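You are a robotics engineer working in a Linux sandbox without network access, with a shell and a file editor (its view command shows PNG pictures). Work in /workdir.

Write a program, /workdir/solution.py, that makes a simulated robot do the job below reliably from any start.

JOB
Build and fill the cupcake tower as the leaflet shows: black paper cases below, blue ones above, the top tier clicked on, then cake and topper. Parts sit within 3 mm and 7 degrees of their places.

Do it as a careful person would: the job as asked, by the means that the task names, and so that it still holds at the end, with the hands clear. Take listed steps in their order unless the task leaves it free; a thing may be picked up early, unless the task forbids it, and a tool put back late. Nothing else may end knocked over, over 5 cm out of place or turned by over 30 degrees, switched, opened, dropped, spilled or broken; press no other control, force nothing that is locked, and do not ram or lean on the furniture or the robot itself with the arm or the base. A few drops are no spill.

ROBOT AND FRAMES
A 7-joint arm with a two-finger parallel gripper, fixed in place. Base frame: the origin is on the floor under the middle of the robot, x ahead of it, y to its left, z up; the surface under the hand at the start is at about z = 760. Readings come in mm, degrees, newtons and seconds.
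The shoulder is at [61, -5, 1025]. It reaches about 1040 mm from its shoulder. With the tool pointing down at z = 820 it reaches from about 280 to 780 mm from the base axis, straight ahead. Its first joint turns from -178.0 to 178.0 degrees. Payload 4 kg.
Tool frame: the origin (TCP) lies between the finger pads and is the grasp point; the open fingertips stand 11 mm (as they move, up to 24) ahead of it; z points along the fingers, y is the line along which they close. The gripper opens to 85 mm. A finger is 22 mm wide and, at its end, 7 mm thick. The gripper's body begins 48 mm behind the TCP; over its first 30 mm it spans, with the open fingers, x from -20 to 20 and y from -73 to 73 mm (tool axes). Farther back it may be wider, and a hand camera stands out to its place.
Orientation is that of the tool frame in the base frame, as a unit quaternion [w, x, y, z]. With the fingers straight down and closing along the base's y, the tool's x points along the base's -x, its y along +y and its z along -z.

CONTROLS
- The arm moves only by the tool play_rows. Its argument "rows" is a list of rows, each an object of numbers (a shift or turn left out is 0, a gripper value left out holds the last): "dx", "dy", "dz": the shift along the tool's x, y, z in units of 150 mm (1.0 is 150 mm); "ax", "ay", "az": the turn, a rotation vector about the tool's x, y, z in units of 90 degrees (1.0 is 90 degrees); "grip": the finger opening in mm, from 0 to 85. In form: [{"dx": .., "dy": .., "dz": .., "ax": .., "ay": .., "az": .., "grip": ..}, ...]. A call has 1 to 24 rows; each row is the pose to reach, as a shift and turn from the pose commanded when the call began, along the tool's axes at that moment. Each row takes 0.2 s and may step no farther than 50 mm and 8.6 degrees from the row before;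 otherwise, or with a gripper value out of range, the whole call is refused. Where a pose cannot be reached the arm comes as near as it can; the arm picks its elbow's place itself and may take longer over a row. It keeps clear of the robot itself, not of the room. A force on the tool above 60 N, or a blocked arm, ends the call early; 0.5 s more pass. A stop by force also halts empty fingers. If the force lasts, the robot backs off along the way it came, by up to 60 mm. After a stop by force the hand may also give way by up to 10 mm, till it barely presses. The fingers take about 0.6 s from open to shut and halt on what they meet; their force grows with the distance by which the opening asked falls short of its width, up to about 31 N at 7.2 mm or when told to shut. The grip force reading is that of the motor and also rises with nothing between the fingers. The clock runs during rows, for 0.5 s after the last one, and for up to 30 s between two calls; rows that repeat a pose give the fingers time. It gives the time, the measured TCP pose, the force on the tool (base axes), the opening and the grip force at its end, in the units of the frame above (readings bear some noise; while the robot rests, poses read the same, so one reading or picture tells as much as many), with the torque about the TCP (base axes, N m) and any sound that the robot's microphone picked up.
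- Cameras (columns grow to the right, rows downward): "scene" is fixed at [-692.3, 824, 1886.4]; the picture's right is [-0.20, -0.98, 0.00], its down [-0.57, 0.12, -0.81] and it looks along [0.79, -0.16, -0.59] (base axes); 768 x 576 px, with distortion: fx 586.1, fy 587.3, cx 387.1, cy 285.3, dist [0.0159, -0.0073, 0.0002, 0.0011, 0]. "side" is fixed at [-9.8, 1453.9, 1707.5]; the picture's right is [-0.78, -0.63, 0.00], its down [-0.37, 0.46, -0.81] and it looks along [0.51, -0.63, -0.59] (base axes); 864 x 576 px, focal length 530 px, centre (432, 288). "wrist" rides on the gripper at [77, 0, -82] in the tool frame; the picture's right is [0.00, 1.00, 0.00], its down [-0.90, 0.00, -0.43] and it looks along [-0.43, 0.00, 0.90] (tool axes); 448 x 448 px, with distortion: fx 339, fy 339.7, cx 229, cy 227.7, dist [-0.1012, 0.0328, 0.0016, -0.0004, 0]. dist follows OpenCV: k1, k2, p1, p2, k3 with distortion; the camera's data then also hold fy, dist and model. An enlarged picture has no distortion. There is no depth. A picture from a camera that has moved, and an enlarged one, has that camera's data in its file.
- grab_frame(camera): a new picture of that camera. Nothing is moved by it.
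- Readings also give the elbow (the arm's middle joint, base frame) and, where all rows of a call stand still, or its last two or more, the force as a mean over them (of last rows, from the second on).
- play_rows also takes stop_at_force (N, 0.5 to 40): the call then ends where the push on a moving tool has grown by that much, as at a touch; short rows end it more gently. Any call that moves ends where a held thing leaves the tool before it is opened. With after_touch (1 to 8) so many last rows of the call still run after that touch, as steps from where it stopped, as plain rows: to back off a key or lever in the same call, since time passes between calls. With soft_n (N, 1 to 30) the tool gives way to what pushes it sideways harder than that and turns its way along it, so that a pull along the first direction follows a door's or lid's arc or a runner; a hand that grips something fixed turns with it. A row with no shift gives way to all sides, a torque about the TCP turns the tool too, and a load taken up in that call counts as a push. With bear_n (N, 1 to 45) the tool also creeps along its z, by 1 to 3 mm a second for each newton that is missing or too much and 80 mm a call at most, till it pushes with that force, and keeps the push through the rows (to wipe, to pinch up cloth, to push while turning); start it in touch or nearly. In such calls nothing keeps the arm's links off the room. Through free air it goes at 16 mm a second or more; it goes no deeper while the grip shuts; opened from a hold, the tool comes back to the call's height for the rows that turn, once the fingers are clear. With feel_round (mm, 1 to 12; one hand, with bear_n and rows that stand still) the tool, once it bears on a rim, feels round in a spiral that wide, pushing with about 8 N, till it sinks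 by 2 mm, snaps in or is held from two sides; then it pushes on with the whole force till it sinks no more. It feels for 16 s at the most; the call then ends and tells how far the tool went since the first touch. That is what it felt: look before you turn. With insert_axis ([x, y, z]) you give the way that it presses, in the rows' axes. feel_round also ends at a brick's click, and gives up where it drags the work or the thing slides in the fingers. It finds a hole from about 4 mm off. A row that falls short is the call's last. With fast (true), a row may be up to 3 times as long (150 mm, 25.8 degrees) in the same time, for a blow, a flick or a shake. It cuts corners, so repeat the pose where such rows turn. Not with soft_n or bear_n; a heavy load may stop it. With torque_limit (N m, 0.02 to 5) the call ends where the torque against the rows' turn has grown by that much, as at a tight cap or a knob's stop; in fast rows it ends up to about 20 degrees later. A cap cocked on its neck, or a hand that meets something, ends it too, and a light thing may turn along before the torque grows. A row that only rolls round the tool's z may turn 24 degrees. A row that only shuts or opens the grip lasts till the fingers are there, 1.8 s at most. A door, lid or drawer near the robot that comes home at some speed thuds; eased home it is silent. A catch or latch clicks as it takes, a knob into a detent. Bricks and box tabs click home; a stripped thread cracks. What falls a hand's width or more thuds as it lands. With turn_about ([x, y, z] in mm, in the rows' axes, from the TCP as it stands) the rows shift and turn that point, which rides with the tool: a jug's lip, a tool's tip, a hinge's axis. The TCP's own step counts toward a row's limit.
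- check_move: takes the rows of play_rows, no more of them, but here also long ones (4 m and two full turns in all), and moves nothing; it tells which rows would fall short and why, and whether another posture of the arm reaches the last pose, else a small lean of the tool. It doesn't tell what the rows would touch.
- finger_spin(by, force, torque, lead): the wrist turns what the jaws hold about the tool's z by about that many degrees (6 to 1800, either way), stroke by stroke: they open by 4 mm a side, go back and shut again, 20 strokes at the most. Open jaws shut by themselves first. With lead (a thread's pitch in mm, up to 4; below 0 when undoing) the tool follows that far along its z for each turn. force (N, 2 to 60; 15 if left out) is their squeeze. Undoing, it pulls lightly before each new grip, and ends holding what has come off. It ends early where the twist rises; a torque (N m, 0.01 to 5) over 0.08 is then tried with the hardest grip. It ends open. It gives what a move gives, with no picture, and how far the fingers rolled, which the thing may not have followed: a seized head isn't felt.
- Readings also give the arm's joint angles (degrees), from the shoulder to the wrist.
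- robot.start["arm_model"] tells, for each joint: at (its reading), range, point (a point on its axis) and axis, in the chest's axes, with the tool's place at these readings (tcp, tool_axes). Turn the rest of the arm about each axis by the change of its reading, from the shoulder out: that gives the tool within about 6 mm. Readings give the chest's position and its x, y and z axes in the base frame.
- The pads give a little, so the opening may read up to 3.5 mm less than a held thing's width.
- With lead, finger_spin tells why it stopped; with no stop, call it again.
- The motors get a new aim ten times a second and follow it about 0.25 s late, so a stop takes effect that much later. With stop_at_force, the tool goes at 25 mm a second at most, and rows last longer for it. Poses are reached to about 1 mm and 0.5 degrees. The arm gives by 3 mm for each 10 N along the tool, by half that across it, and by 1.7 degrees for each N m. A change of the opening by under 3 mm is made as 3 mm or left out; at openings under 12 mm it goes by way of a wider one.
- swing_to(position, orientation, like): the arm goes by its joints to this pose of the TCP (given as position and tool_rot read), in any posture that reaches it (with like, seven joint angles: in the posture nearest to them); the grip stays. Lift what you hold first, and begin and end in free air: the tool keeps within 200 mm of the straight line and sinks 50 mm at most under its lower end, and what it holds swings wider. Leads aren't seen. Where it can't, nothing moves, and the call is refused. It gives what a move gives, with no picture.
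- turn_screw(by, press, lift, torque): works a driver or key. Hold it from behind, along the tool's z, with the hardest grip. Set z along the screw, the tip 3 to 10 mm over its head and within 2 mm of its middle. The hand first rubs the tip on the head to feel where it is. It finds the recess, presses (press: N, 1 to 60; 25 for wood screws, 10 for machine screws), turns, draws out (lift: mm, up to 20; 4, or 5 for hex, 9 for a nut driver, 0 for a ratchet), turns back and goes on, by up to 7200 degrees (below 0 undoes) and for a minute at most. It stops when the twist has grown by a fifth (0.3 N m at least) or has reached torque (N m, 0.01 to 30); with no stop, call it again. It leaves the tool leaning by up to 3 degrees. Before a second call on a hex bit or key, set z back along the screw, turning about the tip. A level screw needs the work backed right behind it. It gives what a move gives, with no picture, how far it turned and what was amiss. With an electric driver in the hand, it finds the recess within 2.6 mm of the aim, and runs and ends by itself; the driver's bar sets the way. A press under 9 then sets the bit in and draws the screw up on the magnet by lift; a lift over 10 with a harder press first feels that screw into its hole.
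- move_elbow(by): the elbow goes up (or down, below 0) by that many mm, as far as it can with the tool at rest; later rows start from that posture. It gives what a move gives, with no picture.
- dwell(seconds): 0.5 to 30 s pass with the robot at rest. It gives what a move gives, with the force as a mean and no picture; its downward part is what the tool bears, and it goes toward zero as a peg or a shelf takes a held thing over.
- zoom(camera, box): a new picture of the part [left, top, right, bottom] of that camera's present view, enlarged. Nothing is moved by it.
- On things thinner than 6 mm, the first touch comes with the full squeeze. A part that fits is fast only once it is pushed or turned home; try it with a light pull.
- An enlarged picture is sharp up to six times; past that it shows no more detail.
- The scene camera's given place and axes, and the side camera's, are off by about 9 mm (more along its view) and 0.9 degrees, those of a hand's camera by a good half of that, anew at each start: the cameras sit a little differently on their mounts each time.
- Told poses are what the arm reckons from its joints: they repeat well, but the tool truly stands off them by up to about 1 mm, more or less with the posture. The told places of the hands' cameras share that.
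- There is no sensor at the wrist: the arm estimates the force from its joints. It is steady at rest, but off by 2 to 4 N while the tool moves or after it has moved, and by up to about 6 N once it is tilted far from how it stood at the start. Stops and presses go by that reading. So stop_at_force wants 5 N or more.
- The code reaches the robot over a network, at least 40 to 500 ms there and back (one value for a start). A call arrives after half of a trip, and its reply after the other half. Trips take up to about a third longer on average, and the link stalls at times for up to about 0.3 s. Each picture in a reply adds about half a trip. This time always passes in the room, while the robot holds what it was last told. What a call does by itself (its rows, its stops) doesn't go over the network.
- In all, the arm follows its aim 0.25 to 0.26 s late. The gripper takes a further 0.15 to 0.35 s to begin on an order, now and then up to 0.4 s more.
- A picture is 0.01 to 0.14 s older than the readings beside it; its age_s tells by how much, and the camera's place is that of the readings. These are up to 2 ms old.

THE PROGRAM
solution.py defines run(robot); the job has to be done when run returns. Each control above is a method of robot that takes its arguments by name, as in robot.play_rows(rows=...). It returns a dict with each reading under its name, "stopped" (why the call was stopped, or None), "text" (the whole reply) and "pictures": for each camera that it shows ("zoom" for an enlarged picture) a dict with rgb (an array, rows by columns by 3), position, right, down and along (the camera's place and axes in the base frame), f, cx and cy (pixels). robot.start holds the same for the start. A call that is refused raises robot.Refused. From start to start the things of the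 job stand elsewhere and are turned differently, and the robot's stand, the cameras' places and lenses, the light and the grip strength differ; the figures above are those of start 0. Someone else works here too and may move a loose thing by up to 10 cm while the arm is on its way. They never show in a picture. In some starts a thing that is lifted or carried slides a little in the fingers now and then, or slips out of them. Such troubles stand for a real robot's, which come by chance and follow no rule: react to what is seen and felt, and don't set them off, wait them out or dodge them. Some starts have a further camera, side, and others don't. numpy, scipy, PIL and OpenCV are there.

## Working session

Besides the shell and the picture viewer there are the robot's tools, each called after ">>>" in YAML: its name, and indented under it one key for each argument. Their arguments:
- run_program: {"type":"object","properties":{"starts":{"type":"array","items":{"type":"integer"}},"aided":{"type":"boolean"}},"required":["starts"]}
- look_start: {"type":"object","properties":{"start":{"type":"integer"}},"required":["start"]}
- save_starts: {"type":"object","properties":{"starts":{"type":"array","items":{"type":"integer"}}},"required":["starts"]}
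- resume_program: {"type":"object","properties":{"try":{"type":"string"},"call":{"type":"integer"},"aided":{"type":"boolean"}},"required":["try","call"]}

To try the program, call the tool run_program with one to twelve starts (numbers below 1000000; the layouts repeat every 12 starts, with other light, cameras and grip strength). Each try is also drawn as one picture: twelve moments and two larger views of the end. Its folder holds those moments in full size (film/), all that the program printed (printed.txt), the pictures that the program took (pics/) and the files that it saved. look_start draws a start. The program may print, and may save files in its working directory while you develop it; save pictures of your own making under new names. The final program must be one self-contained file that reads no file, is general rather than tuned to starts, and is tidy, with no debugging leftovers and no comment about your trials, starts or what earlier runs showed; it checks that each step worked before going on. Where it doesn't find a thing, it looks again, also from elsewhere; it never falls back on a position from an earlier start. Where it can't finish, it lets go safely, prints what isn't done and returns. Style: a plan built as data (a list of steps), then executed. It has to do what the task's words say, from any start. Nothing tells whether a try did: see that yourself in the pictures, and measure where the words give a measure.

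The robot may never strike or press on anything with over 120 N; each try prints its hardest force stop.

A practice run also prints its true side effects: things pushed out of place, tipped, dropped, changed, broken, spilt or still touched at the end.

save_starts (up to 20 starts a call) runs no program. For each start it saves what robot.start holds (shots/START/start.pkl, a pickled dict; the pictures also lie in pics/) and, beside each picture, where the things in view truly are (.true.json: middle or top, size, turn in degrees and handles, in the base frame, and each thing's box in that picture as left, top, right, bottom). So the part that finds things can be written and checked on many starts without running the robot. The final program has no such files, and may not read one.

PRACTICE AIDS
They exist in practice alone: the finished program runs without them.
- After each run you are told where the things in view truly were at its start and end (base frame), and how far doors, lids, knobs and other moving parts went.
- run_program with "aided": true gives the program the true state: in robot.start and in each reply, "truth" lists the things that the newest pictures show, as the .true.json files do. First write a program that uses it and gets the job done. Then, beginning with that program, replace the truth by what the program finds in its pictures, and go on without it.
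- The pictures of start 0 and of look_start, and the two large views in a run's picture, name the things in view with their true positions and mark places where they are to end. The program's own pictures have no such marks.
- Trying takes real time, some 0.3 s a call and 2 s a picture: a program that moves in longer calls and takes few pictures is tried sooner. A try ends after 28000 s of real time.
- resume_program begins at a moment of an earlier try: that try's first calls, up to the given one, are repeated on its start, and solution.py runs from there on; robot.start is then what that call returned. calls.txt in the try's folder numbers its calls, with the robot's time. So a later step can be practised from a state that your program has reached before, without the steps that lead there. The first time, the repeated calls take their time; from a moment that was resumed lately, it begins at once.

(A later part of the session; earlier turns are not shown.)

```bash
cd /workdir; cat src/i_build.py
```

```text
# ---------------------------------------------------------------- the plan

@dataclass
class Joint:
    depth: float        # how far the part sinks in
    turns: int          # in how many turns about its axis the part is right; 0: in any
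    lean: float         # how far the hand may lean from the part's axis
    keyed: bool = False
    click: bool = False
    wobble: float = 0.0     # how far the part can lean in it


WELL = Joint(WELL_DEPTH, 1, 35)
SQUARE = Joint(PEG_HEIGHT, 4, 20, keyed=True)
SNAP = Joint(9, 0, 20, click=True)
DOWEL = Joint(20, 0, 35)
HOLE = Joint(19, 2, 90, wobble=2)
TABLE = Joint(0, 0, 120)


@dataclass(eq=False)
class Step:
    """Puts a part of a kind on the part of an earlier step, at a seat in that part's frame."""
    kind: Kind
    on: "Step" = None
    seat: np.ndarray = None
    joint: Joint = None
    thing: Thing = None     # the part, once it is seen to sit right


def make_plan():
    """The leaflet's steps, in its order. The bottom tier stays where it stands."""
    bottom = Step(BOTTOM)
    red = Step(RED_PILLAR, bottom, Z * 36, SQUARE)
    lower = [Step(CHOCOLATE, bottom, well + Z * (28 - WELL_DEPTH), WELL) for well in BOTTOM_WELLS]
    middle = Step(MIDDLE, red, Z * 62, SQUARE)
    blue = Step(BLUE_PILLAR, middle, Z * 24, SQUARE)
    upper = [Step(VANILLA, middle, well + Z * (10 - WELL_DEPTH), WELL) for well in MIDDLE_WELLS]
    top = Step(TOP, blue, Z * 62, SNAP)
    cake = Step(CAKE, top, Z * 20, DOWEL)
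    topper = Step(TOPPER, cake, Z * 25, HOLE)
    return [bottom, red, *lower, middle, blue, *upper, top, cake, topper]


# ---------------------------------------------------------------- handling

HOVER, LEAST_HOVER = 75.0, 45.0     # how far the hand keeps back before it takes a part, and after it lets go
PITCHES = (0, 10, 18, 26, 35, 45, 55, 65, 78, 90, 100, 110, 120)
BEST_MERIT = 22.0


def backed(T, distance):
    """The tool drawn back along its fingers."""
    return T @ pose(-Z * distance)


def grasps(thing, most_lean):
    """The ways to take a thing: (hold, how awkward, the tool's pose in the thing's frame)."""
    up = thing.pose[2, :3]
    pitches = sorted({sign * pitch for pitch in PITCHES if pitch <= most_lean for sign in (1, -1)})
    for rank, hold in enumerate(thing.kind.holds):
        sides = hold.sides or bearing(up) * (tilt_of(thing.pose) > 4) + np.arange(0, 360, 15)
        for side, pitch, roll, shift in itertools.product(sides, pitches, hold.rolls, hold.shifts):
            for dip in {hold.dip, min(hold.dip, 6) if pitch else hold.dip}:
                tips = pose(Z * hold.height, Y * roll) @ spin(side) @ pose(turn=Y * pitch) @ DOWN @ pose([shift, 0, dip])
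                if up @ tips[:3, 2] < -.5:
                    hides_stick = thing.kind is TOPPER and pitch > 0
                    cost = .35 * abs(pitch) + .1 * abs(roll) + abs(shift) + 3 * (dip < hold.dip) + 25 * rank + 6 * hides_stick
                    yield hold, cost, backed(tips, tip_reach(hold.width))


class Hand:
    """Takes parts, and puts them down."""

    def __init__(self, arm, eyes, room):
        self.arm, self.eyes, self.room = arm, eyes, room
        self.hold, self.origin, self.vacated = None, None, []

    def merit(self, poses, opening, ignore=(), hover=HOVER):
        """How well the open hand can come to each pose and go again; minus infinity where it can't."""
        poses, merit = np.asarray(poses), np.full(len(poses), -np.inf)
        ease = np.array([self.arm.ease(backed(poses, distance)) for distance in (0, hover, HOVER)])
        able = ease[:2].min(axis=0) > 0
        if able.any():
            gap = np.min([self.room.clearance(backed(poses[able], d), hand_balls(opening), ignore) for d in (0, 22, 45)], axis=0)
            score = .6 * np.minimum(gap / 9, 1) + .4 * np.minimum(ease.min(axis=0)[able] / 22, 1)
            merit[able] = np.where(gap > .8, BEST_MERIT * score, -np.inf)
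        return merit

    def turning(self, poses):
        """What it costs to turn the hand to each pose."""
        return .01 * np.abs(wrap(np.array([lean_and_yaw(T)[1] for T in poses]) - lean_and_yaw(self.arm.pose)[1]))

    def choose_grasp(self, thing, seats, joint):
        """The best way to take the thing that also lets it be put on one of the seats: (merit, hold, grasp)."""
        ways, rated = list(grasps(thing, joint.lean)), []
        for hold in thing.kind.holds:
            own = [way for way in ways if way[0] is hold]
            if own and seats:
                poses = thing.pose @ np.array([grasp for *_, grasp in own])
                merits = self.merit(poses, hold.width + 20, [thing] * (thing.kind is TOPPER)) - self.turning(poses)
                rated += [(merit - cost, hold, grasp) for merit, (_, cost, grasp) in zip(merits, own)]
        best = (-np.inf, None, None)
        for merit, hold, grasp in sorted(rated, key=lambda entry: -entry[0]):
            if merit + BEST_MERIT <= best[0] + 1:
                break
            total = merit + self.merit(np.array(seats) @ grasp, hold.width + 12, [thing], LEAST_HOVER + 8).max()
            if total > best[0]:
                best = (total, hold, grasp)
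        return best

    def stands_flat(self, thing):
        """Whether the thing stands upright on the cloth or a board; if so, its pose is set to that."""
        height = thing.pose[2, 3] - self.room.level
        support = 0 if height < BOARD / 2 else BOARD
        flat = tilt_of(thing.pose) < 6 and abs(height - support) < 3.5 and thing.kind is not TOPPER
        if flat:
            thing.pose = raised(aligned(thing.pose, Z), support - height)
        return flat

    def approach(self, thing, seats, joint):
        """Brings the open hand over the thing and measures it from there; gives the pose in which to take it."""
        arm, eyes, name = self.arm, self.eyes, thing.kind.name
        checked = not self.stands_flat(thing) and eyes.inspect(thing)
        for _ in range(4):
            _, self.hold, grasp = self.choose_grasp(thing, seats, joint)
            if grasp is None:
                raise Trouble(f"the {name} can't be reached")
            hover = backed(thing.pose @ grasp, HOVER)
            arm.grip(min(arm.opening, self.hold.width + 20))
            arm.travel(hover)
            arm.grip(self.hold.width + 20)
            TAG[0] = 'hover'
            views = [eyes.view(thing)]
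            if eyes.measure(thing, views, (4, 4, .7, 1, 1, 5) if self.stands_flat(thing) else (2, 2, 1, 1.5, 1.5, 2)) or checked:
                goal = thing.pose @ grasp
                if norm(backed(goal, HOVER)[:3, 3] - hover[:3, 3]) < 9 and self.merit([goal], arm.opening, [thing])[0] > -np.inf:
                    return goal
            else:
                checked = eyes.inspect(thing, views)
                if not checked:
                    break
        raise Trouble(f"the {name} is no longer where it was")

    def pick(self, thing, seats, joint):
        arm, name = self.arm, thing.kind.name
        goal = self.approach(thing, seats, joint)
        arm.slide(backed(goal, 55))
        if not arm.feel(goal, 7):
            arm.slide(backed(goal, HOVER))
            raise Trouble(f"the fingers met something on their way to the {name}")
        self.close(thing.kind)
        held = inv(arm.pose) @ thing.pose
        arm.load, self.origin = Thing(thing.kind, pose(-Y * apply(held, Z * self.hold.height)[1]) @ held), thing.pose
        self.room.things.remove(thing)
        if self.stands_flat(thing):
            self.vacated.append(thing.pose[:3, 3])
        in_stand = thing.kind is TOPPER and tilt_of(thing.pose) < 12
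        lifted = pose(28 * (thing.pose[:3, 2] if in_stand else Z)) @ arm.command
        for _ in range(3):
            stopped = not self.holds() or arm.slide(lifted, step=7)
            if stopped or not self.holds() or arm.reply["grip_force"] < .3:
                self.look_at_load()
            if not stopped:
                return
        raise Trouble(f"the {name} didn't come up with the fingers")

    def close(self, kind):
        """Shuts the fingers. On a soft part they can lose their hold before they settle, so the hand stays till they have."""
        for _ in range(6):
            if not self.arm.play([self.arm.command] * (20 if kind.soft else 4), self.hold.squeeze):
                break

    def holds(self):
        """Whether the fingers' readings allow for the part being there; a soft one is held too lightly to be felt."""
        felt = self.arm.reply["grip_force"] > 1 or self.arm.load.kind.soft
        return felt and abs(self.arm.opening - self.hold.width) < 7.5

    def sees_load(self):
        """Measures how the held part sits in the fingers; gives the view, if it is there."""
        TAG[0] = 'load'
        return self.holds() and self.eyes.measure_load(self.hold)

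    def look_at_load(self):
        arm, kind = self.arm, self.arm.load.kind
        views = self.sees_load()
        if not views:
            raise Trouble(f"the {kind.name} has slipped")
        if kind is RED_PILLAR:
            yaws = np.arange(0, 90, 1.5)
            scores = peg_scores(views, arm.pose @ arm.load.pose @ pose(Z * 62.2), yaws)
            P('peg yaw', wrap(yaws[gaussian_filter1d(scores, 2, mode="wrap").argmax()], 90))
            arm.load.pose = arm.load.pose @ spin(wrap(yaws[gaussian_filter1d(scores, 2, mode="wrap").argmax()], 90))

    def lift_clear(self):
        """Draws the held part straight up out of whatever it sits in."""
        arm = self.arm
        higher = [raised(arm.command, height) for height in range(0, 40, 6)]
        clear = self.room.clearance(higher, np.pad(arm.load.hull(), ((0, 0), (0, 1)))) > 4
        if not clear[0]:
            arm.play(higher[1:1 + clear.argmax() if clear.any() else None])

    def carry(self, seats, joint):
        """Carries the held part over the best of the seats; gives that seat's number."""
        arm = self.arm
        for _ in range(3):
            self.lift_clear()
            goals = np.array(seats) @ inv(arm.load.pose)
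            merit = self.merit(goals, self.hold.width + 12, hover=LEAST_HOVER) - self.turning(goals)
            merit -= .01 * norm(goals[:, :3, 3] - arm.pose[:3, 3])
            try:
                for i in np.argsort(-merit)[:8]:
                    if merit[i] > -np.inf and arm.route(raised(goals[i], joint.depth + 25)) is not None:
                        arm.travel(raised(goals[i], joint.depth + 25))
                        return i
                break
            except Slip:
                self.look_at_load()
        raise Trouble(f"the {arm.load.kind.name} can't be brought to its place")

    def hover(self, seats, joint):
        """Carries the held part over a seat, and again if it turns out to sit askew; gives that seat's number."""
        for _ in range(3):
            number, before = self.carry(seats, joint), self.arm.load.pose
            self.look_at_load()
            if norm(turn_of(inv(before) @ self.arm.load.pose)) < 6:
                break
        return number

    def short_of(self, seat):
        """How far the held part is above the seat."""
        return (self.arm.pose @ self.arm.load.pose)[2, 3] - seat[2, 3]

    def lower(self, seat, joint):
        goal = seat @ inv(self.arm.load.pose)
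        if self.short_of(seat) > joint.depth + 5:
            self.arm.feel(raised(goal, joint.depth + 4), 8)
        self.arm.feel(raised(goal, -1), 6)
        P('short', self.short_of(seat))

    def press(self, poses, force):
        self.arm.play(poses, bear_n=force, insert_axis=(self.arm.command[:3, :3].T @ -Z).tolist())

    def turned_on(self, seat, angle):
        """The tool's pose, at its present height, with the held part turned so far from the seat."""
        goal = seat @ spin(angle) @ inv(self.arm.load.pose)
        return raised(goal, self.arm.command[2, 3] - goal[2, 3])

    def twist_in(self, seat, joint):
        """Turns the held part on a square peg, under a light push, until it drops; gives how far it was turned."""
        way = max((1, -1), key=lambda way: self.arm.ease([self.turned_on(seat, way * a) for a in (35, 70, 105)]).min())
        for angle in way * np.arange(8, 105, 8):
            self.press([self.turned_on(seat, angle - way * rest) for rest in (6, 4, 2, 0, 0)], 5)
            P('twist', angle, self.short_of(seat))
            if self.short_of(seat) < joint.depth - 2:
                self.lower(seat @ spin(angle), joint)
                if self.short_of(seat) < 3:
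                    break
        return angle

    def click_home(self):
        for force in (30, 42):
            self.press([self.arm.command] * 10, force)
            if "snap" in self.arm.reply["text"] or "click" in self.arm.reply["text"]:
                break

    def release(self, seat):
        """Lets go of the held part and draws back; gives it as a thing in the room."""
        arm = self.arm
        thing = Thing(arm.load.kind, seat)
        arm.grip(self.hold.width + 12)
        arm.load = None
        self.room.things.append(thing)
        arm.slide(backed(arm.command, HOVER if arm.ease([backed(arm.command, HOVER)]) > -1.5 else LEAST_HOVER))
        return thing

    def parking(self, thing, boards=True):
        """Places near by where the thing could be left for a moment: on the bare cloth, or where parts stood on a board."""
        room, size = self.room, thing.kind.size
        inland = apply(room.table, STRIP[room.cloth < -size] + Z * BOARD)
        spots = np.vstack([apply(room.table, STRIP[room.cloth > size + 6])] +
                          [inland[norm(inland - place) < 25] for place in self.vacated if boards])
        free = np.min([other.distance(spots + Z * 15) for other in room.things if other is not thing], axis=0)
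        worth = np.minimum(free - size, 45) - .1 * np.abs(norm(spots - self.arm.shoulder) - 580)
        worth -= .05 * norm(spots - thing.middle)
        spots, chosen = spots[free > size + 10][np.argsort(-worth[free > size + 10])], []
        while len(spots) and len(chosen) < 4:
            chosen.append(pose(spots[0]))
            spots = spots[norm(spots - spots[0]) > 70]
        return chosen

    def make_ready(self, thing, seats, joint):
        """Sets down a thing that can't go straight to its seat: upright, or else lying a handier way round."""
        spots = self.parking(thing)
        upright = [spot @ spin(yaw) for spot in spots for yaw in range(0, 360, 15) if thing.kind is not TOPPER]
        rests = upright
        if self.choose_grasp(thing, upright, TABLE)[2] is None:
            self.room.things.remove(thing)
            lying = [Thing(thing.kind, spot @ way @ spin(bearing(way[2]) - bearing(thing.pose[2])))
                     for spot in spots[:2] for way in stances(thing.kind, False)[::2] if tilt_of(way) > 45]
            merits = [self.choose_grasp(other, upright[:24] or seats, TABLE if upright else joint)[0] for other in lying]
            rests = [other.pose for other, merit in zip(lying, merits) if merit > max(merits) - 8]
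            self.room.things.append(thing)
        self.pick(thing, rests, TABLE)
        rest = rests[self.hover(rests, TABLE)]
        self.lower(rest, TABLE)
        self.release(rest)

    def let_go(self):
        """Empties the hand: a part that is still held is put back where it was taken from."""
        arm = self.arm
        if arm.load is None:
            return
        if self.sees_load() or self.holds() and not arm.load.kind.soft:
            try:
                self.carry([self.origin], TABLE)
                self.lower(self.origin, TABLE)
            except Trouble:
                arm.feel(raised(arm.command, -self.short_of(pose(Z * self.room.level))), 6)
        self.room.things.remove(self.release(self.origin))


# ---------------------------------------------------------------- building

ATTEMPTS = 6
CLOSE_FIT, FAIR_FIT = (2.6, 5.0), (3.0, 6.5)        # mm and degrees; a part is first put again if it is just fair


class Builder:
    """Carries out the steps of a plan."""

    def __init__(self, robot, plan):
        self.robot, self.plan, self.room = robot, plan, Room()
        self.arm = Arm(robot, self.room)
        self.eyes = Eyes(robot, self.arm, self.room)
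        self.hand = Hand(self.arm, self.eyes, self.room)

    def survey(self):
        TAG[0] = 'survey'
        self.eyes.survey([step.kind for step in self.plan if step.thing is None])

    def take_stock(self):
        """Finds the bottom tier, and then the other parts."""
        self.room.things = []
        TAG[0] = 'cal'
        self.plan[0].thing = self.eyes.find_table()
        self.room.things = [self.plan[0].thing]
        self.survey()

    def seats(self, step):
        """The poses in which the step's part is right. The bottom tier sets the turn of all parts."""
        seat = placed(self.plan[0].thing.pose, apply(aligned(step.on.thing.pose, Z), step.seat))
        count = step.joint.turns or 24
        return [aligned(seat, Z) @ spin(360 * k / count) for k in range(count)]

    def aims(self, step):
        """The seats. A part that can wobble is set against the near side of its hole, where it stays more upright."""
        seats = self.seats(step)
        pivot = pose(apply(seats[0], -Z * step.joint.depth))
        lean = pose(turn=step.joint.wobble * unit(np.cross(Z, self.arm.shoulder - pivot[:3, 3])))
        return [pivot @ lean @ inv(pivot) @ seat for seat in seats]

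    def gauge(self):
        """The highest part of the tower that shows well where the tower stands."""
        return [step.thing for step in self.plan if step.thing and step.kind in (BOTTOM, MIDDLE, TOP, CAKE)][-1]

    def measure_tower(self, views, slack=2.0):
        gauge = self.gauge()
        before = gauge.pose[:3, 3]
        reaches = [reach for reach in (16, 8, 4, 2, 1, 1) if reach <= 2 * slack]
        seen = self.eyes.measure(gauge, views, (slack, slack, .5, .3, .3, slack), reaches)
        for thing in self.room.things:
            if thing.seated and thing is not gauge:
                thing.pose = pose(gauge.pose[:3, 3] - before) @ thing.pose
        return seen

    def fetch(self, step):
        """Takes up a part for the step, setting it down on the way if the hand needs another grip."""
        seats = self.aims(step)
        for _ in range(4):
            things = [thing for thing in self.room.things if thing.kind is step.kind and not thing.seated]
            things = [thing for thing in things if norm(thing.pose[:3, 3] - seats[0][:3, 3]) < 30] or things
            if not things:
                raise Trouble(f"no {step.kind.name} is to be seen")
            merits = [self.hand.choose_grasp(thing, seats, step.joint)[0] for thing in things]
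            P('merits', np.round(merits, 1))
            if max(merits) > -np.inf:
                return self.hand.pick(things[np.argmax(merits)], seats, step.joint)
            self.hand.make_ready(min(things, key=lambda thing: tilt_of(thing.pose)), seats, step.joint)
        raise Trouble(f"the {step.kind.name} can't be taken so that it would go on")

    def even_out(self, seat, angle):
        """Turns the tier under the held pillar till it is square with the bottom one; a twist drags it along."""
        turn = 0.0
        for _ in range(5):
            TAG[0] = 'even'
            seen = self.measure_tower([self.eyes.view()], 4)
            askew = wrap(bearing(self.gauge().pose[:3, 0]) - bearing(self.plan[0].thing.pose[:3, 0]), 90)
            P('dragged', askew)
            if not seen or abs(askew) < 1.2:
                break
            turn = -askew - .7 * np.sign(askew)
            self.arm.play([self.hand.turned_on(seat, angle + turn * part) for part in (.3, .6, 1, 1)])
            angle += turn
        if turn:
            self.arm.slide(self.hand.turned_on(seat, angle - 2 * np.sign(turn)))

    def sight(self, step, number, wary):
        """Measures the tower from where the hand hovers; gives the step's seat of that number."""
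        TAG[0] = 'base'
        if self.measure_tower([self.eyes.view()]) is False and wary:
            raise Trouble("the tower isn't where it was")
        return self.aims(step)[number]

    def insert(self, step, wary):
        """Puts the held part into its joint; gives the seat."""
        hand, joint = self.hand, step.joint
        for _ in range(4):
            seat = self.sight(step, hand.hover(self.aims(step), joint), wary)
            hand.lower(seat, joint)
            angle = hand.twist_in(seat, joint) if joint.keyed and hand.short_of(seat) > 3 else 0
            if joint.keyed and step.on.kind is MIDDLE and hand.short_of(seat) < 3:
                self.even_out(seat, angle)
            if joint.click and hand.short_of(seat) < joint.depth - 1.5:
                hand.click_home()
            if hand.hold.squeeze and joint.depth > WELL_DEPTH:
                hand.look_at_load()
            if hand.short_of(seat) < 4:
                return seat
        raise Trouble(f"the {step.kind.name} doesn't go in")

    def thread(self, step, wary):
        """Puts the topper's stick into its hole. The white stick doesn't show over the cake, so it is measured on the way."""
        hand, joint = self.hand, step.joint
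        over_cloth = [spot @ spin(yaw) @ placed(hand.origin, Z * 16)
                      for spot in hand.parking(Thing(step.kind, hand.origin), boards=False) for yaw in range(0, 360, 15)]
        follow = hand.sees_load if hand.hold.rolls[1:] else self.eyes.measure_slide
        for _ in range(4):
            hand.carry(over_cloth or [hand.origin], TABLE)
            hand.look_at_load()
            seat = self.sight(step, hand.carry(self.aims(step), joint), wary)
            if follow():
                hand.lower(raised(seat, joint.depth - 5), TABLE)
                if hand.short_of(seat) < joint.depth - 3 and follow():
                    hand.lower(seat, TABLE)
                    return seat
        raise Trouble(f"the {step.kind.name} doesn't go in")

    def put(self, step, wary):
        """Puts a part in the step's place; gives it, as it is then seen to sit."""
        if step.kind is TOPPER and any(thing.kind is TOPPER and tilt_of(thing.pose) > 45 for thing in self.room.things):
            step = replace(step, joint=replace(step.joint, turns=0))        # a second grip will turn it right
        self.fetch(step)
        thing = self.hand.release((self.thread if step.kind is TOPPER else self.insert)(step, wary))
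        TAG[0] = 'after'
        if not self.eyes.inspect(thing, [self.eyes.view(thing)]):
            self.room.things.remove(thing)
            raise Trouble(f"the {step.kind.name} didn't stay in its place")
        return thing

    def recover(self, step):
        """Empties the hand and looks at everything again; gives the step's part if that is on the tower."""
        self.hand.let_go()
        TAG[0] = 'recover'
        views = self.eyes.views_from([(self.gauge().middle, turn, 35, 380) for turn in (60, -60)])
        if not self.measure_tower(views, 8) and self.gauge().kind is BOTTOM and self.plan[1].thing is None:
            return self.take_stock()
        self.room.things = [thing for thing in self.room.things if thing.seated or thing.distance(self.seats(step)[0][:3, 3]) > 10]
        thing = Thing(step.kind, self.seats(step)[0])
        if self.eyes.inspect(thing):
            self.room.things.append(thing)
            return thing
        return self.survey()

    def judge(self, step, thing, most_shift, most_turn):
        """Counts the step as done if the thing sits well enough."""
        seat = min(self.seats(step), key=lambda seat: norm(turn_of(inv(seat) @ thing.pose)))
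        turn = norm(turn_of(inv(seat) @ thing.pose)) if thing.kind.shows_turn else tilt_of(thing.pose)
        P('judge', (thing.pose[:3, 3] - seat[:3, 3]).round(1), 'turn %.1f' % turn)
        shift = thing.pose[:3, 3] - seat[:3, 3]
        if max(norm(shift[:2]), 1.2 * shift[2], -shift[2] / 2) < most_shift and turn < most_turn:
            thing.pose = placed(aligned(thing.pose, Z), seat[:3, 3])
            thing.seated, step.thing = True, thing

    def carry_out(self, step):
        """Works on a step until its part is seen to sit right; gives why that failed, or None."""
        trouble = None
        for attempt in range(ATTEMPTS):
            try:
                if step.on is None:
                    return self.take_stock()
                thing = self.recover(step) if trouble else None
                self.judge(step, thing or self.put(step, attempt == 0), *(CLOSE_FIT if attempt < 2 else FAIR_FIT))
                trouble = None
                if step.thing:
                    return None
            except (Trouble, self.robot.Refused) as error:
                P('TROUBLE', error)
                trouble = str(error)
        return trouble or f"the {step.kind.name} doesn't sit right"


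def run(robot):
    plan = make_plan()
    builder = Builder(robot, plan)
    for number, step in enumerate(plan):
        failure = builder.carry_out(step)
        if failure:
            builder.hand.let_go()
            print(f"Stopped, as {failure}. Not done: " + ", ".join(later.kind.name for later in plan[number:]))
            return
    print("The tower is built, and each part was seen to sit right.")
```

```bash
cd /workdir; cat src/g_arm.py; cat src/h_eyes.py
```

```text
# ---------------------------------------------------------------- the hand, and room for it

DOWN = pose(turn=Y * 180)
LENS = np.array([[0, -.903, -.43, 77], [1, 0, 0, 0], [0, -.43, .903, -82], [0, 0, 0, 1]])
WIDE = 85.0


def tip_reach(opening):
    """How far the fingertips stand ahead of the TCP."""
    return np.sqrt(57.15 ** 2 - (opening / 2 - 5.6) ** 2) - 33.0


def finger_corners(opening):
    """Corner points of the two fingers in the tool frame."""
    tip = tip_reach(opening)
    return [np.array([(x * half, side * (opening / 2 + y), tip + z) for x in (-1, 1)
                      for half, y, z in ((12, -1, 1), (12, 8.5, 1), (13, 17, -38), (13, -1, -42))]) for side in (-1, 1)]


def hand_balls(opening):
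    """Balls (x, y, z, radius) that fill the fingers, the gripper, its camera and the wrist."""
    tip, half = tip_reach(opening), opening / 2
    finger = [(x, half + 4, tip - back, 4.3) for x in (-7.5, 0, 7.5) for back in (3.5, 11)]
    finger += [(x, half + 6, tip - back, 6.5) for x in (-5.5, 5.5) for back in (20, 31)]
    finger += [(0, half + 12, tip - 48, 16), (0, half + 13, tip - 68, 19), (0, half + 8, -80, 20), (0, 18, -72, 22),
               (62, 28, -140, 26)]
    body = [(0, 0, -108, 42), (86, 0, -98, 23), (60, 0, -118, 18), (-44, 0, -108, 29)]
    body += [(0, 0, -z, 48) for z in (150, 195, 240, 280, 315)]
    return np.array(body + [(x, side * y, z, r) for x, y, z, r in finger for side in (-1, 1)])


BOARD = 9.0                                         # thickness of the boards
LEAFLET_WIDTH, LEAFLET_HEIGHT, LEAFLET_LEAN = 420.0, 297.0, 28.0
BACKDROP = [(300, -40, 100), (0, 120, 260), (0, 300, 700)]      # decorations: from this far aside and back, this high
CRUISE = 90.0                                       # no loose part stands this high
MARGIN = 14.0                                       # the room that the hand leaves on its way
GRID = 5.0
STRIP = np.stack(np.meshgrid(np.arange(-680, 680, GRID), np.arange(-380, 0, GRID), 0, indexing="ij"), -1)[:, :, 0]


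@dataclass
class Room:
    """What is known to stand about. The table's frame lies at the leaflet's foot: x to the right, y away."""
    level: float = 760.0
    table: np.ndarray = None
    cloth: np.ndarray = None        # over the strip before the leaflet: how far bare cloth reaches all round; below 0 off it
    things: list = field(default_factory=list)

    def clearance(self, poses, balls, ignore=()):
        """The least distance between the balls and anything else, for each pose of the tool."""
        poses = np.asarray(poses)
        p = np.einsum("nij,bj->nbi", poses[:, :3, :3], balls[:, :3]) + poses[:, None, :3, 3]
        gap = p[..., 2] - self.level
        if self.table is not None:
            x, y, z = np.moveaxis(apply(inv(self.table), p), -1, 0)
            lean = np.radians(LEAFLET_LEAN)
            gap = np.minimum(gap, outside(z * np.sin(lean) - y * np.cos(lean), np.abs(x) - LEAFLET_WIDTH / 2,
                                          z - LEAFLET_HEIGHT * np.cos(lean)))
            for aside, back, height in BACKDROP:
                gap = np.minimum(gap, outside(aside - np.abs(x), back - y, z - height))
            if self.cloth is not None:
                cells = (np.stack([x, y]) - STRIP[0, 0, :2, None, None]) / GRID
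                gap = np.minimum(gap, outside(map_coordinates(self.cloth, cells, order=1), z - BOARD))
        for thing in self.things:
            if thing not in ignore:
                gap = np.minimum(gap, thing.distance(p))
        return (gap - balls[:, 3]).min(axis=1)


def lean_and_yaw(T):
    """Splits a tool orientation into a yaw of the upright tool, and a lean about a level axis."""
    upright = aligned(T, -Z)
    return turn_of(T @ inv(upright)), bearing(-upright[:3, 0])


def tool(at, yaw, lean=(0, 0, 0)):
    """The tool pointing down with its camera looking toward the yaw, then leant."""
    return placed(pose(turn=lean) @ spin(yaw) @ DOWN, at)


def between(A, B, whole_turns=0, step=20.0):
    """Poses from A (left out) to B; turning and shifting go together."""
    (lean_a, yaw_a), (lean_b, yaw_b) = lean_and_yaw(A), lean_and_yaw(B)
    turn, shift = wrap(yaw_b - yaw_a) + 360 * whole_turns, B[:3, 3] - A[:3, 3]
    count = int(np.ceil(max(norm(shift) / step, (1.2 * abs(turn) + norm(lean_b - lean_a)) / 7.5, 1e-6)))
    return [tool(A[:3, 3] + shift * s, yaw_a + turn * s, lean_a + (lean_b - lean_a) * s)
            for s in np.arange(1, count + 1) / count]


class Trouble(Exception):
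    """A step has gone wrong; the scene has to be looked at again."""


class Slip(Trouble):
    """The held part has lost touch with the fingers, if only for a moment."""


class Arm:
    """Moves the tool, and knows what it can reach."""

    def __init__(self, robot, room):
        self.robot, self.room, self.load = robot, room, None
        model = robot.start["arm_model"]
        joints = np.array(model["point"])
        self.shoulder = np.array(robot.start["chest position"]) + [*joints[0, :2], joints[1, 2]]
        self.upper, self.fore = norm(joints[3] - joints[1]), norm(joints[5] - joints[3])
        self.hand = norm(np.array(model["tcp"]) - joints[5])
        self.read(robot.start)

    def read(self, reply, command=None):
        """Takes in a reply. Each move lands a little beside the commanded pose, so that one is tracked as well."""
        w, x, y, z = reply["tool_rot"]
        self.reply, self.opening = reply, min(reply["opening"], WIDE)
        self.pose = self.command = pose(reply["position"], Rotation.from_quat([x, y, z, w]).as_rotvec(degrees=True))
        if command is not None:
            miss = inv(command) @ self.pose
            if norm(miss[:3, 3]) < 1.7 and norm(turn_of(miss)) < .8:
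                self.command = command @ pose(.3 * miss[:3, 3], .3 * turn_of(miss))

    def posture(self, poses):
        """With the elbow up: the wrist's distance from the shoulder, and the last three joints' angles."""
        poses = np.asarray(poses)
        wrist = poses[:, :3, 3] - self.hand * poses[:, :3, 2] - self.shoulder
        span = norm(wrist)
        corner = np.arccos(np.clip((self.fore ** 2 + span ** 2 - self.upper ** 2) / (2 * self.fore * span), -1, 1))
        forearm = Rotation.from_euler("ZY", np.c_[np.arctan2(wrist[:, 1], wrist[:, 0]), np.arccos(wrist[:, 2] / span) + corner])
        R = forearm.inv().as_matrix() @ poses[:, :3, :3]
        return (span, -np.degrees(np.arctan2(R[:, 1, 2], R[:, 0, 2])), np.degrees(np.arccos(np.clip(R[:, 2, 2], -1, 1))),
                -np.degrees(np.arctan2(-R[:, 2, 1], R[:, 2, 0])))

    def ease(self, poses, angles=None):
        """How far each pose is from the arm's limits (mm or degrees); below 0 it is out of reach."""
        span, twist, bend, roll = angles or self.posture(poses)
        return np.min([self.upper + self.fore - 3 - span, (span - 275) / 3, 150 - np.abs(twist), bend - 18, 114 - bend,
                       162 - np.abs(roll)], axis=0)

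    def can_follow(self, poses):
        span, twist, bend, roll = self.posture([self.pose, *poses])
        roll = np.unwrap(roll, period=360)
        roll -= 360 * np.round((roll[0] - self.reply["joint angles"][6]) / 360)
        ease = self.ease(None, (span, np.unwrap(twist, period=360), bend, roll))
        return ease.min() >= min(ease[0] - 3, -1.5)

    def carried(self):
        """The held part, if any, where it is now."""
        return [Thing(self.load.kind, self.pose @ self.load.pose)] if self.load else []

    def balls(self, opening=None):
        balls = hand_balls(self.opening if opening is None else opening)
        return balls if self.load is None else np.vstack([balls, np.pad(self.load.hull(), ((0, 0), (0, 1)))])

    def within_reach(self, T, most_bend=110.0):
        """T, drawn in toward the shoulder as far as the arm's length and the wrist's bend demand."""
        inward = unit((self.shoulder - apply(T, -Z * self.hand)) * [1, 1, 0])
        poses = [placed(T, T[:3, 3] + inward * distance) for distance in range(0, 500, 5)]
        span, _, bend, _ = self.posture(poses)
        return poses[np.argmax((span < self.upper + self.fore - 10) & (bend < most_bend))]

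    def route(self, goal, room_at_ends=MARGIN):
        """The lowest clear way to the goal that passes over all loose things, as legs of poses; None if there is none."""
        start, balls = self.command, self.balls()
        near_start, near_goal = np.minimum(self.room.clearance([start, goal], balls) - 1, room_at_ends)
        safe = [T[2, 3] + max(self.room.level + CRUISE - np.min(apply(T, balls[:, :3])[:, 2] - balls[:, 3]), 0)
                for T in (start, goal)]
        direct = norm(start[:2, 3] - goal[:2, 3]) < 30 or safe == [start[2, 3], goal[2, 3]]
        ways = [([start, goal], [max(min(near_start, near_goal), 1)])] * int(direct)
        for height in max(safe) + np.arange(0, 330, 25):
            over = [self.within_reach(raised(T, height - T[2, 3])) for T in (start, goal)]
            for upright in ([], [self.within_reach(aligned(T, -Z)) for T in over]):
                ways.append(([start, over[0], *upright, over[1], goal], [near_start, *[MARGIN] * (1 + len(upright)), near_goal]))
        for (stops, margins), turns in itertools.product(ways, (0, 1, -1)):
            legs = [[A, *between(A, B, turns * (i == len(margins) // 2), 20 if self.load else 32)]
                    for i, (A, B) in enumerate(zip(stops, stops[1:]))]
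            if self.can_follow(sum(legs, [])) and all(self.room.clearance(leg, balls).min() >= margin
                                                      for leg, margin in zip(legs, margins)):
                return [leg[1:] for leg in legs if len(leg) > 2 or np.abs(leg[0] - leg[1]).max() > .01]
        return self.route(goal, 3) if room_at_ends > 3 else None

    def play(self, poses, grip=None, **options):
        """Plays the poses; gives why that was stopped, or None."""
        for part in (poses[i:i + 22] for i in range(0, len(poses), 22)):
            steps = inv(self.command) @ np.array(part)
            rows = [dict(zip(("dx", "dy", "dz", "ax", "ay", "az"), np.r_[step[:3, 3] / 150, turn_of(step) / 90].tolist()),
                         **({} if grip is None else {"grip": float(grip)})) for step in steps]
            reply = self.robot.play_rows(rows=rows, **options)
            free = not reply["stopped"] and "bear_n" not in options
            self.read(reply, part[-1] if free else None)
            if reply["stopped"] or free and norm(self.pose[:3, 3] - part[-1][:3, 3]) > 12:
                return reply["stopped"] or "it fell short"
        return None

    def slide(self, goal, step=12.0, **options):
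        """A straight move."""
        return self.play(between(self.command, goal, step=step), **options)

    def feel(self, goal, force):
        """A straight move that ends at a touch. The force reading wavers, so it takes two stops in one place."""
        for _ in range(4):
            start = self.pose
            if not self.slide(goal, stop_at_force=force) or norm(self.pose[:3, 3] - goal[:3, 3]) < 2.5:
                return True
            if norm(self.pose[:3, 3] - start[:3, 3]) < 1.5:
                break
        return False

    def travel(self, goal):
        legs = self.route(goal)
        if legs is None:
            raise Trouble("there is no clear way for the arm")
        for leg in legs:
            if abs(self.reply["joint angles"][2]) > 35 and len(leg) > 5:
                self.read(self.robot.move_elbow(by=200))
            stopped = self.play(leg)
            if stopped:
                raise (Slip if "left the tool" in stopped else Trouble)("the arm was stopped on its way: " + stopped)

    def grip(self, opening):
        if self.load or abs(opening - self.opening) > 2:
            self.play([self.command] * 4, min(opening, WIDE))


# ---------------------------------------------------------------- looking

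class Eyes:
    """Takes pictures, and keeps the room's things where the pictures show them."""

    def __init__(self, robot, arm, room):
        self.robot, self.arm, self.room = robot, arm, room
        self.mount, self.white = np.eye(4), None
        self.wrist = robot.start["pictures"]["wrist"]
        self.outlooks = itertools.cycle([(50, 33), (105, 20), (25, 36), (75, 38), (125, 25)])

    def picture(self, camera, box):
        return self.robot.zoom(camera=camera, box=[int(edge) for edge in box])["pictures"]["zoom"]

    def view(self, thing=None, margin=12.0):
        """What the hand's camera sees, enlarged round the thing."""
        size = np.array(self.wrist["rgb"].shape[1::-1])
        box, blur = (0, 0, *size), 4.0
        if thing is not None:
            p = apply(inv(self.arm.pose @ LENS @ self.mount), thing.middle)
            half = int(np.clip(self.wrist["f"] * (thing.kind.size + margin) / p[2], 40, size.min() / 2))
            centre = np.clip([self.wrist["cx"], self.wrist["cy"]] + self.wrist["f"] * p[:2] / p[2], half, size - half)
            box, blur = (*(centre - half), *(centre + half)), 2.3 * size[0] / (thing.kind.size + margin)
        fingers = [apply(self.arm.pose, corners) for corners in finger_corners(self.arm.opening)]
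        return View(self.picture("wrist", box), self.mount, fingers, self.white, blur)

    def aim(self, target, turn, slant, distance):
        """Brings the camera to look at the target, so far off the vertical, and turned from looking away from the robot."""
        yaw = bearing(target - self.arm.shoulder) + turn
        upright = tool((0, 0, 0), yaw, heading(yaw - 90) * (slant - angle_between(LENS[:3, 2], Z)))
        camera = upright @ LENS
        for farther in (0, 60, -60, 120, -120):
            goal = self.arm.within_reach(placed(upright, target - (distance + farther) * camera[:3, 2] - camera[:3, 3]), 180)
            if self.room.clearance([goal], self.arm.balls(WIDE))[0] > 20 and self.arm.route(goal) is not None:
                self.arm.travel(goal)
                if self.arm.opening < 50:
                    self.arm.grip(WIDE)
                return True
        return False

    def views_from(self, stations, thing=None):
        return [self.view(thing) for station in stations if self.aim(*station)]

    def places_to_try(self):
        """Where the fixed cameras show something like the bottom tier; then all round."""
        level = Z * self.room.level
        places = around(level + self.arm.shoulder * [1, 1, 0], 900, 10)
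        places = places[(norm(places - level) > 250) & (places[:, 0] > -200)]
        for camera, picture in self.robot.start["pictures"].items():
            if camera != "wrist":
                views = [View(self.picture(camera, (0, 0, *picture["rgb"].shape[1::-1])))]
                yield from (T[:3, 3] for T in guesses(views, BOTTOM, places, True, 2))
        yield from (level + 600 * heading(angle) for angle in (45, 15, -15, -45, 75, -75))

    def find_table(self):
        """Finds the bottom tier and the leaflet; the tier also tells how the camera sits on the hand."""
        for place in self.places_to_try():
            for _ in range(2):
                first = self.views_from([(place + Z * 28, -70, 25, 420)])
                for T in guesses(first, BOTTOM, around(place, 220, 8), True, 1):
                    self.white, place = first[0].white, T[:3, 3]
                    if refine(first, BOTTOM, T, [], (15, 15, 15, 1, 1, 8), (14, 8, 4, 2))[1] > .4:
                        tier = self.calibrate(T)
                        if tier is not None:
                            return tier
        raise Trouble("the bottom tier is not to be seen")

    def calibrate(self, T):
        target = T[:3, 3] + Z * 28
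        views = self.views_from([(target, *station) for station in (
            (-90, 40, 340), (-90, 25, 210), (-140, 5, 330), (180, 0, 330), (160, 25, 210), (140, 15, 330), (90, 35, 340), (60, 25, 210))])
        T, met, mount = fit(views, BOTTOM, T, T, [15, 15, 10, 0, 0, 8], (18, 10, 5, 2.5, 1.2), mount=self.mount)
        table, clear = leaflet_foot(views, T[:3, 3])
        if len(views) < 4 or met < .6 or clear < .4:
            return None
        self.mount, self.room.level, self.room.table = mount, T[2, 3], table
        T = T @ spin(60 * peg_scores(views, T @ pose(Z * 36), (0, 60, 120)).argmax())
        return Thing(BOTTOM, T @ spin(180 * (T[:3, 1] @ table[:3, 1] < 0)), seated=True)

    def survey(self, kinds):
        """Looks over the table for loose parts of these kinds, from more sides while some are missing."""
        room, views = self.room, []
        loose, seated = ([thing for thing in room.things if thing.seated == state] for state in (False, True))
        places = np.vstack([apply(room.table, STRIP.reshape(-1, 3) + Z * z) for z in (0, BOARD)])
        targets = [apply(room.table, [x, -170, 20]) for x in (-440, -160, 160, 440)]
        for turn, slant in itertools.islice(self.outlooks, 2):
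            views += self.views_from([(target, turn, slant, 400) for target in targets] +
                                     [(target, -turn, slant, 400) for target in targets[::-1]])
            found = find(views, Counter(kinds), places, seated, loose)
            if len(found) == len(kinds):
                break
        self.map_cloth(views, seated + found)
        for tier in (thing for thing in seated if thing.kind in (BOTTOM, MIDDLE) and len(found) < len(kinds)):
            radius, _, top = tier.kind.solids[0]
            for view in views:
                view.likeness[view.covered(tier.hull()), BACKGROUND] = 255
            missing = Counter(kinds) - Counter(thing.kind for thing in found)
            found += find(views, missing, around(apply(tier.pose, Z * (top - 2)), radius, GRID), seated + found)
        room.things = seated + found

    def map_cloth(self, views, things):
        points, views = apply(self.room.table, STRIP + Z * BOARD / 2), [copy.copy(view) for view in views]
        for view in views:
            view.open = view.open * ~np.any([view.covered(thing.hull(3)) for thing in things], axis=0)
        unseen = ~np.any([view.shows(view.project(points)) for view in views], axis=0)
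        nearest = tuple(distance_transform_edt(unseen, return_distances=False, return_indices=True))
        bare = np.pad(share(views, points, CLOTH)[nearest] > .5, 1)
        self.room.cloth = GRID * np.where(bare, distance_transform_edt(bare) - .5, .5 - distance_transform_edt(~bare))[1:-1, 1:-1]

    def measure(self, thing, views, slack, reaches=(6, 3, 1.5, 1)):
        """Fits a thing anew; tells whether it was there (None if it is hidden). Of a seated one only the edges count."""
        others = [other for other in self.room.things + self.arm.carried() if other is not thing]
        T, met = refine(views, thing.kind, thing.pose, others, slack, reaches)
        seen = met > .45 if thing.seated else met > .55 and rate(views, thing.kind, T, np.zeros((1, 3)), False, 41)[0] > .45
        DEBUG('measure', thing.kind.name, T, thing.pose, met, rate(views, thing.kind, T, np.zeros((1, 3)), False, 41)[0])
        if seen:
            thing.pose = T
        return None if np.isnan(met) else bool(seen)

    def inspect(self, thing, views=()):
        """Measures a thing from two sides, taking the views that are lacking; tells whether it was there."""
        others = [other for other in self.room.things if other is not thing]

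        def worth(turn):
            toward = heading(bearing(thing.middle - self.arm.shoulder) + turn)
            sight = thing.middle + np.arange(30, 200, 10)[:, None] * unit(Z - toward)
            across = [abs(np.cross(toward, heading(bearing(thing.middle - view.eye)))[2]) for view in views]
            return min([20] + [other.distance(sight).min() for other in others]) + 12 * sum(across)

        views, turns = list(views), [-45, 45, -70, 70, -95, 95, -125, 125]
        while turns and len(views) < 2:
            turn = max(turns, key=worth)
            turns.remove(turn)
            views += self.views_from([(thing.middle, turn, 45 if abs(turn) < 100 else 30, 240 + thing.kind.size)], thing)
        near, far = ((3, 3, 3, 4, 4, 4), (5, 2.5, 1.2, 1)), ((6, 6, 8, 8, 8, 10), (13, 8, 4, 2, 1))
        if thing.kind.twins_of(thing.pose):
            ways = [refine(views, thing.kind, T, others, *near)[0] for T in [thing.pose, *thing.kind.twins_of(thing.pose)]]
            P('twins', [round(float(sharpness(views, thing.kind, T)), 4) for T in ways])
            thing.pose = max(ways, key=lambda T: sharpness(views, thing.kind, T))
        return self.measure(thing, views, *near) or self.measure(thing, views, *far)

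    def slide_of(self, views, held):
        """How far the held part has slid down, going by its colours; and how well they then fit."""
        slides = np.arange(-4, 16, .5)
        scores = rate(views, held.kind, held.pose, -slides[:, None] * Z, False, 121)
        P('slide', slides[scores.argmax()], scores.max().round(2))
        return slides[scores.argmax()], scores.max()

    def measure_slide(self):
        """Follows the held part if it has slid down in the fingers; tells whether it is there."""
        held = self.arm.carried()[0]
        slide, score = self.slide_of([self.view(held, 18)], held)
        if score > .5 and abs(slide) > 1:
            self.arm.load.pose = inv(self.arm.pose) @ raised(held.pose, -slide)
        return score > .5

    def measure_load(self, hold):
        """Sees how the held part, which may be squashed, slid or swung, sits in the fingers; gives the view if it is there."""
        arm = self.arm
        held = arm.carried()[0]
        views = [self.view(held, 18)]
        pads = placed(arm.pose, apply(held.pose, Z * hold.height))
        squash = min((arm.opening + 1) / hold.width, 1) if held.kind.soft else 1
        squashing = arm.pose @ np.diag([1, squash, 1, 1]) @ inv(arm.pose)
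        others = [other for other in self.room.things if norm(other.middle - held.middle) < 220]
        rolling = np.array([0, 0, 0, 8, 0, 8]) * (len(hold.rolls) > 1)
        near = (rolling + [.8, .4, 2.5, .7, 2.5, 1.5], (4, 2, 1, 1))
        far = (rolling + [4, .5, 8, 5 if held.kind.soft else 1, 10, 4], (13, 8, 4, 2, 1))

        def attempt(start, slack, reaches):
            T, met, _ = fit(views, held.kind, squashing @ start, pads, slack, reaches, others)
            DEBUG('load', held.kind.name, inv(arm.pose) @ mended(inv(squashing) @ T), arm.load.pose, met, 0)
            return met, mended(inv(squashing) @ T)

        def mishaps():
            """Where else it may be, and how good a fit makes it needless to try there."""
            yield raised(held.pose, -self.slide_of(views, held)[0]), near, .8
            yield held.pose, far, .8
            for swing in (20, -20, 40, -40, 60, -60):
                yield nudged(held.pose, pads, [0, 0, 0, 0, swing, 0]), far, .6

        met, T = attempt(held.pose, *near)
        for start, scope, enough in mishaps() if met < .8 else ():
            if met < enough:
                moved = attempt(start, *scope)
                met, T = moved if moved[0] > max(met + .12, .55) else (met, T)
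        if met < .45:
            return None
        arm.load.pose = inv(arm.pose) @ T
        return views
```

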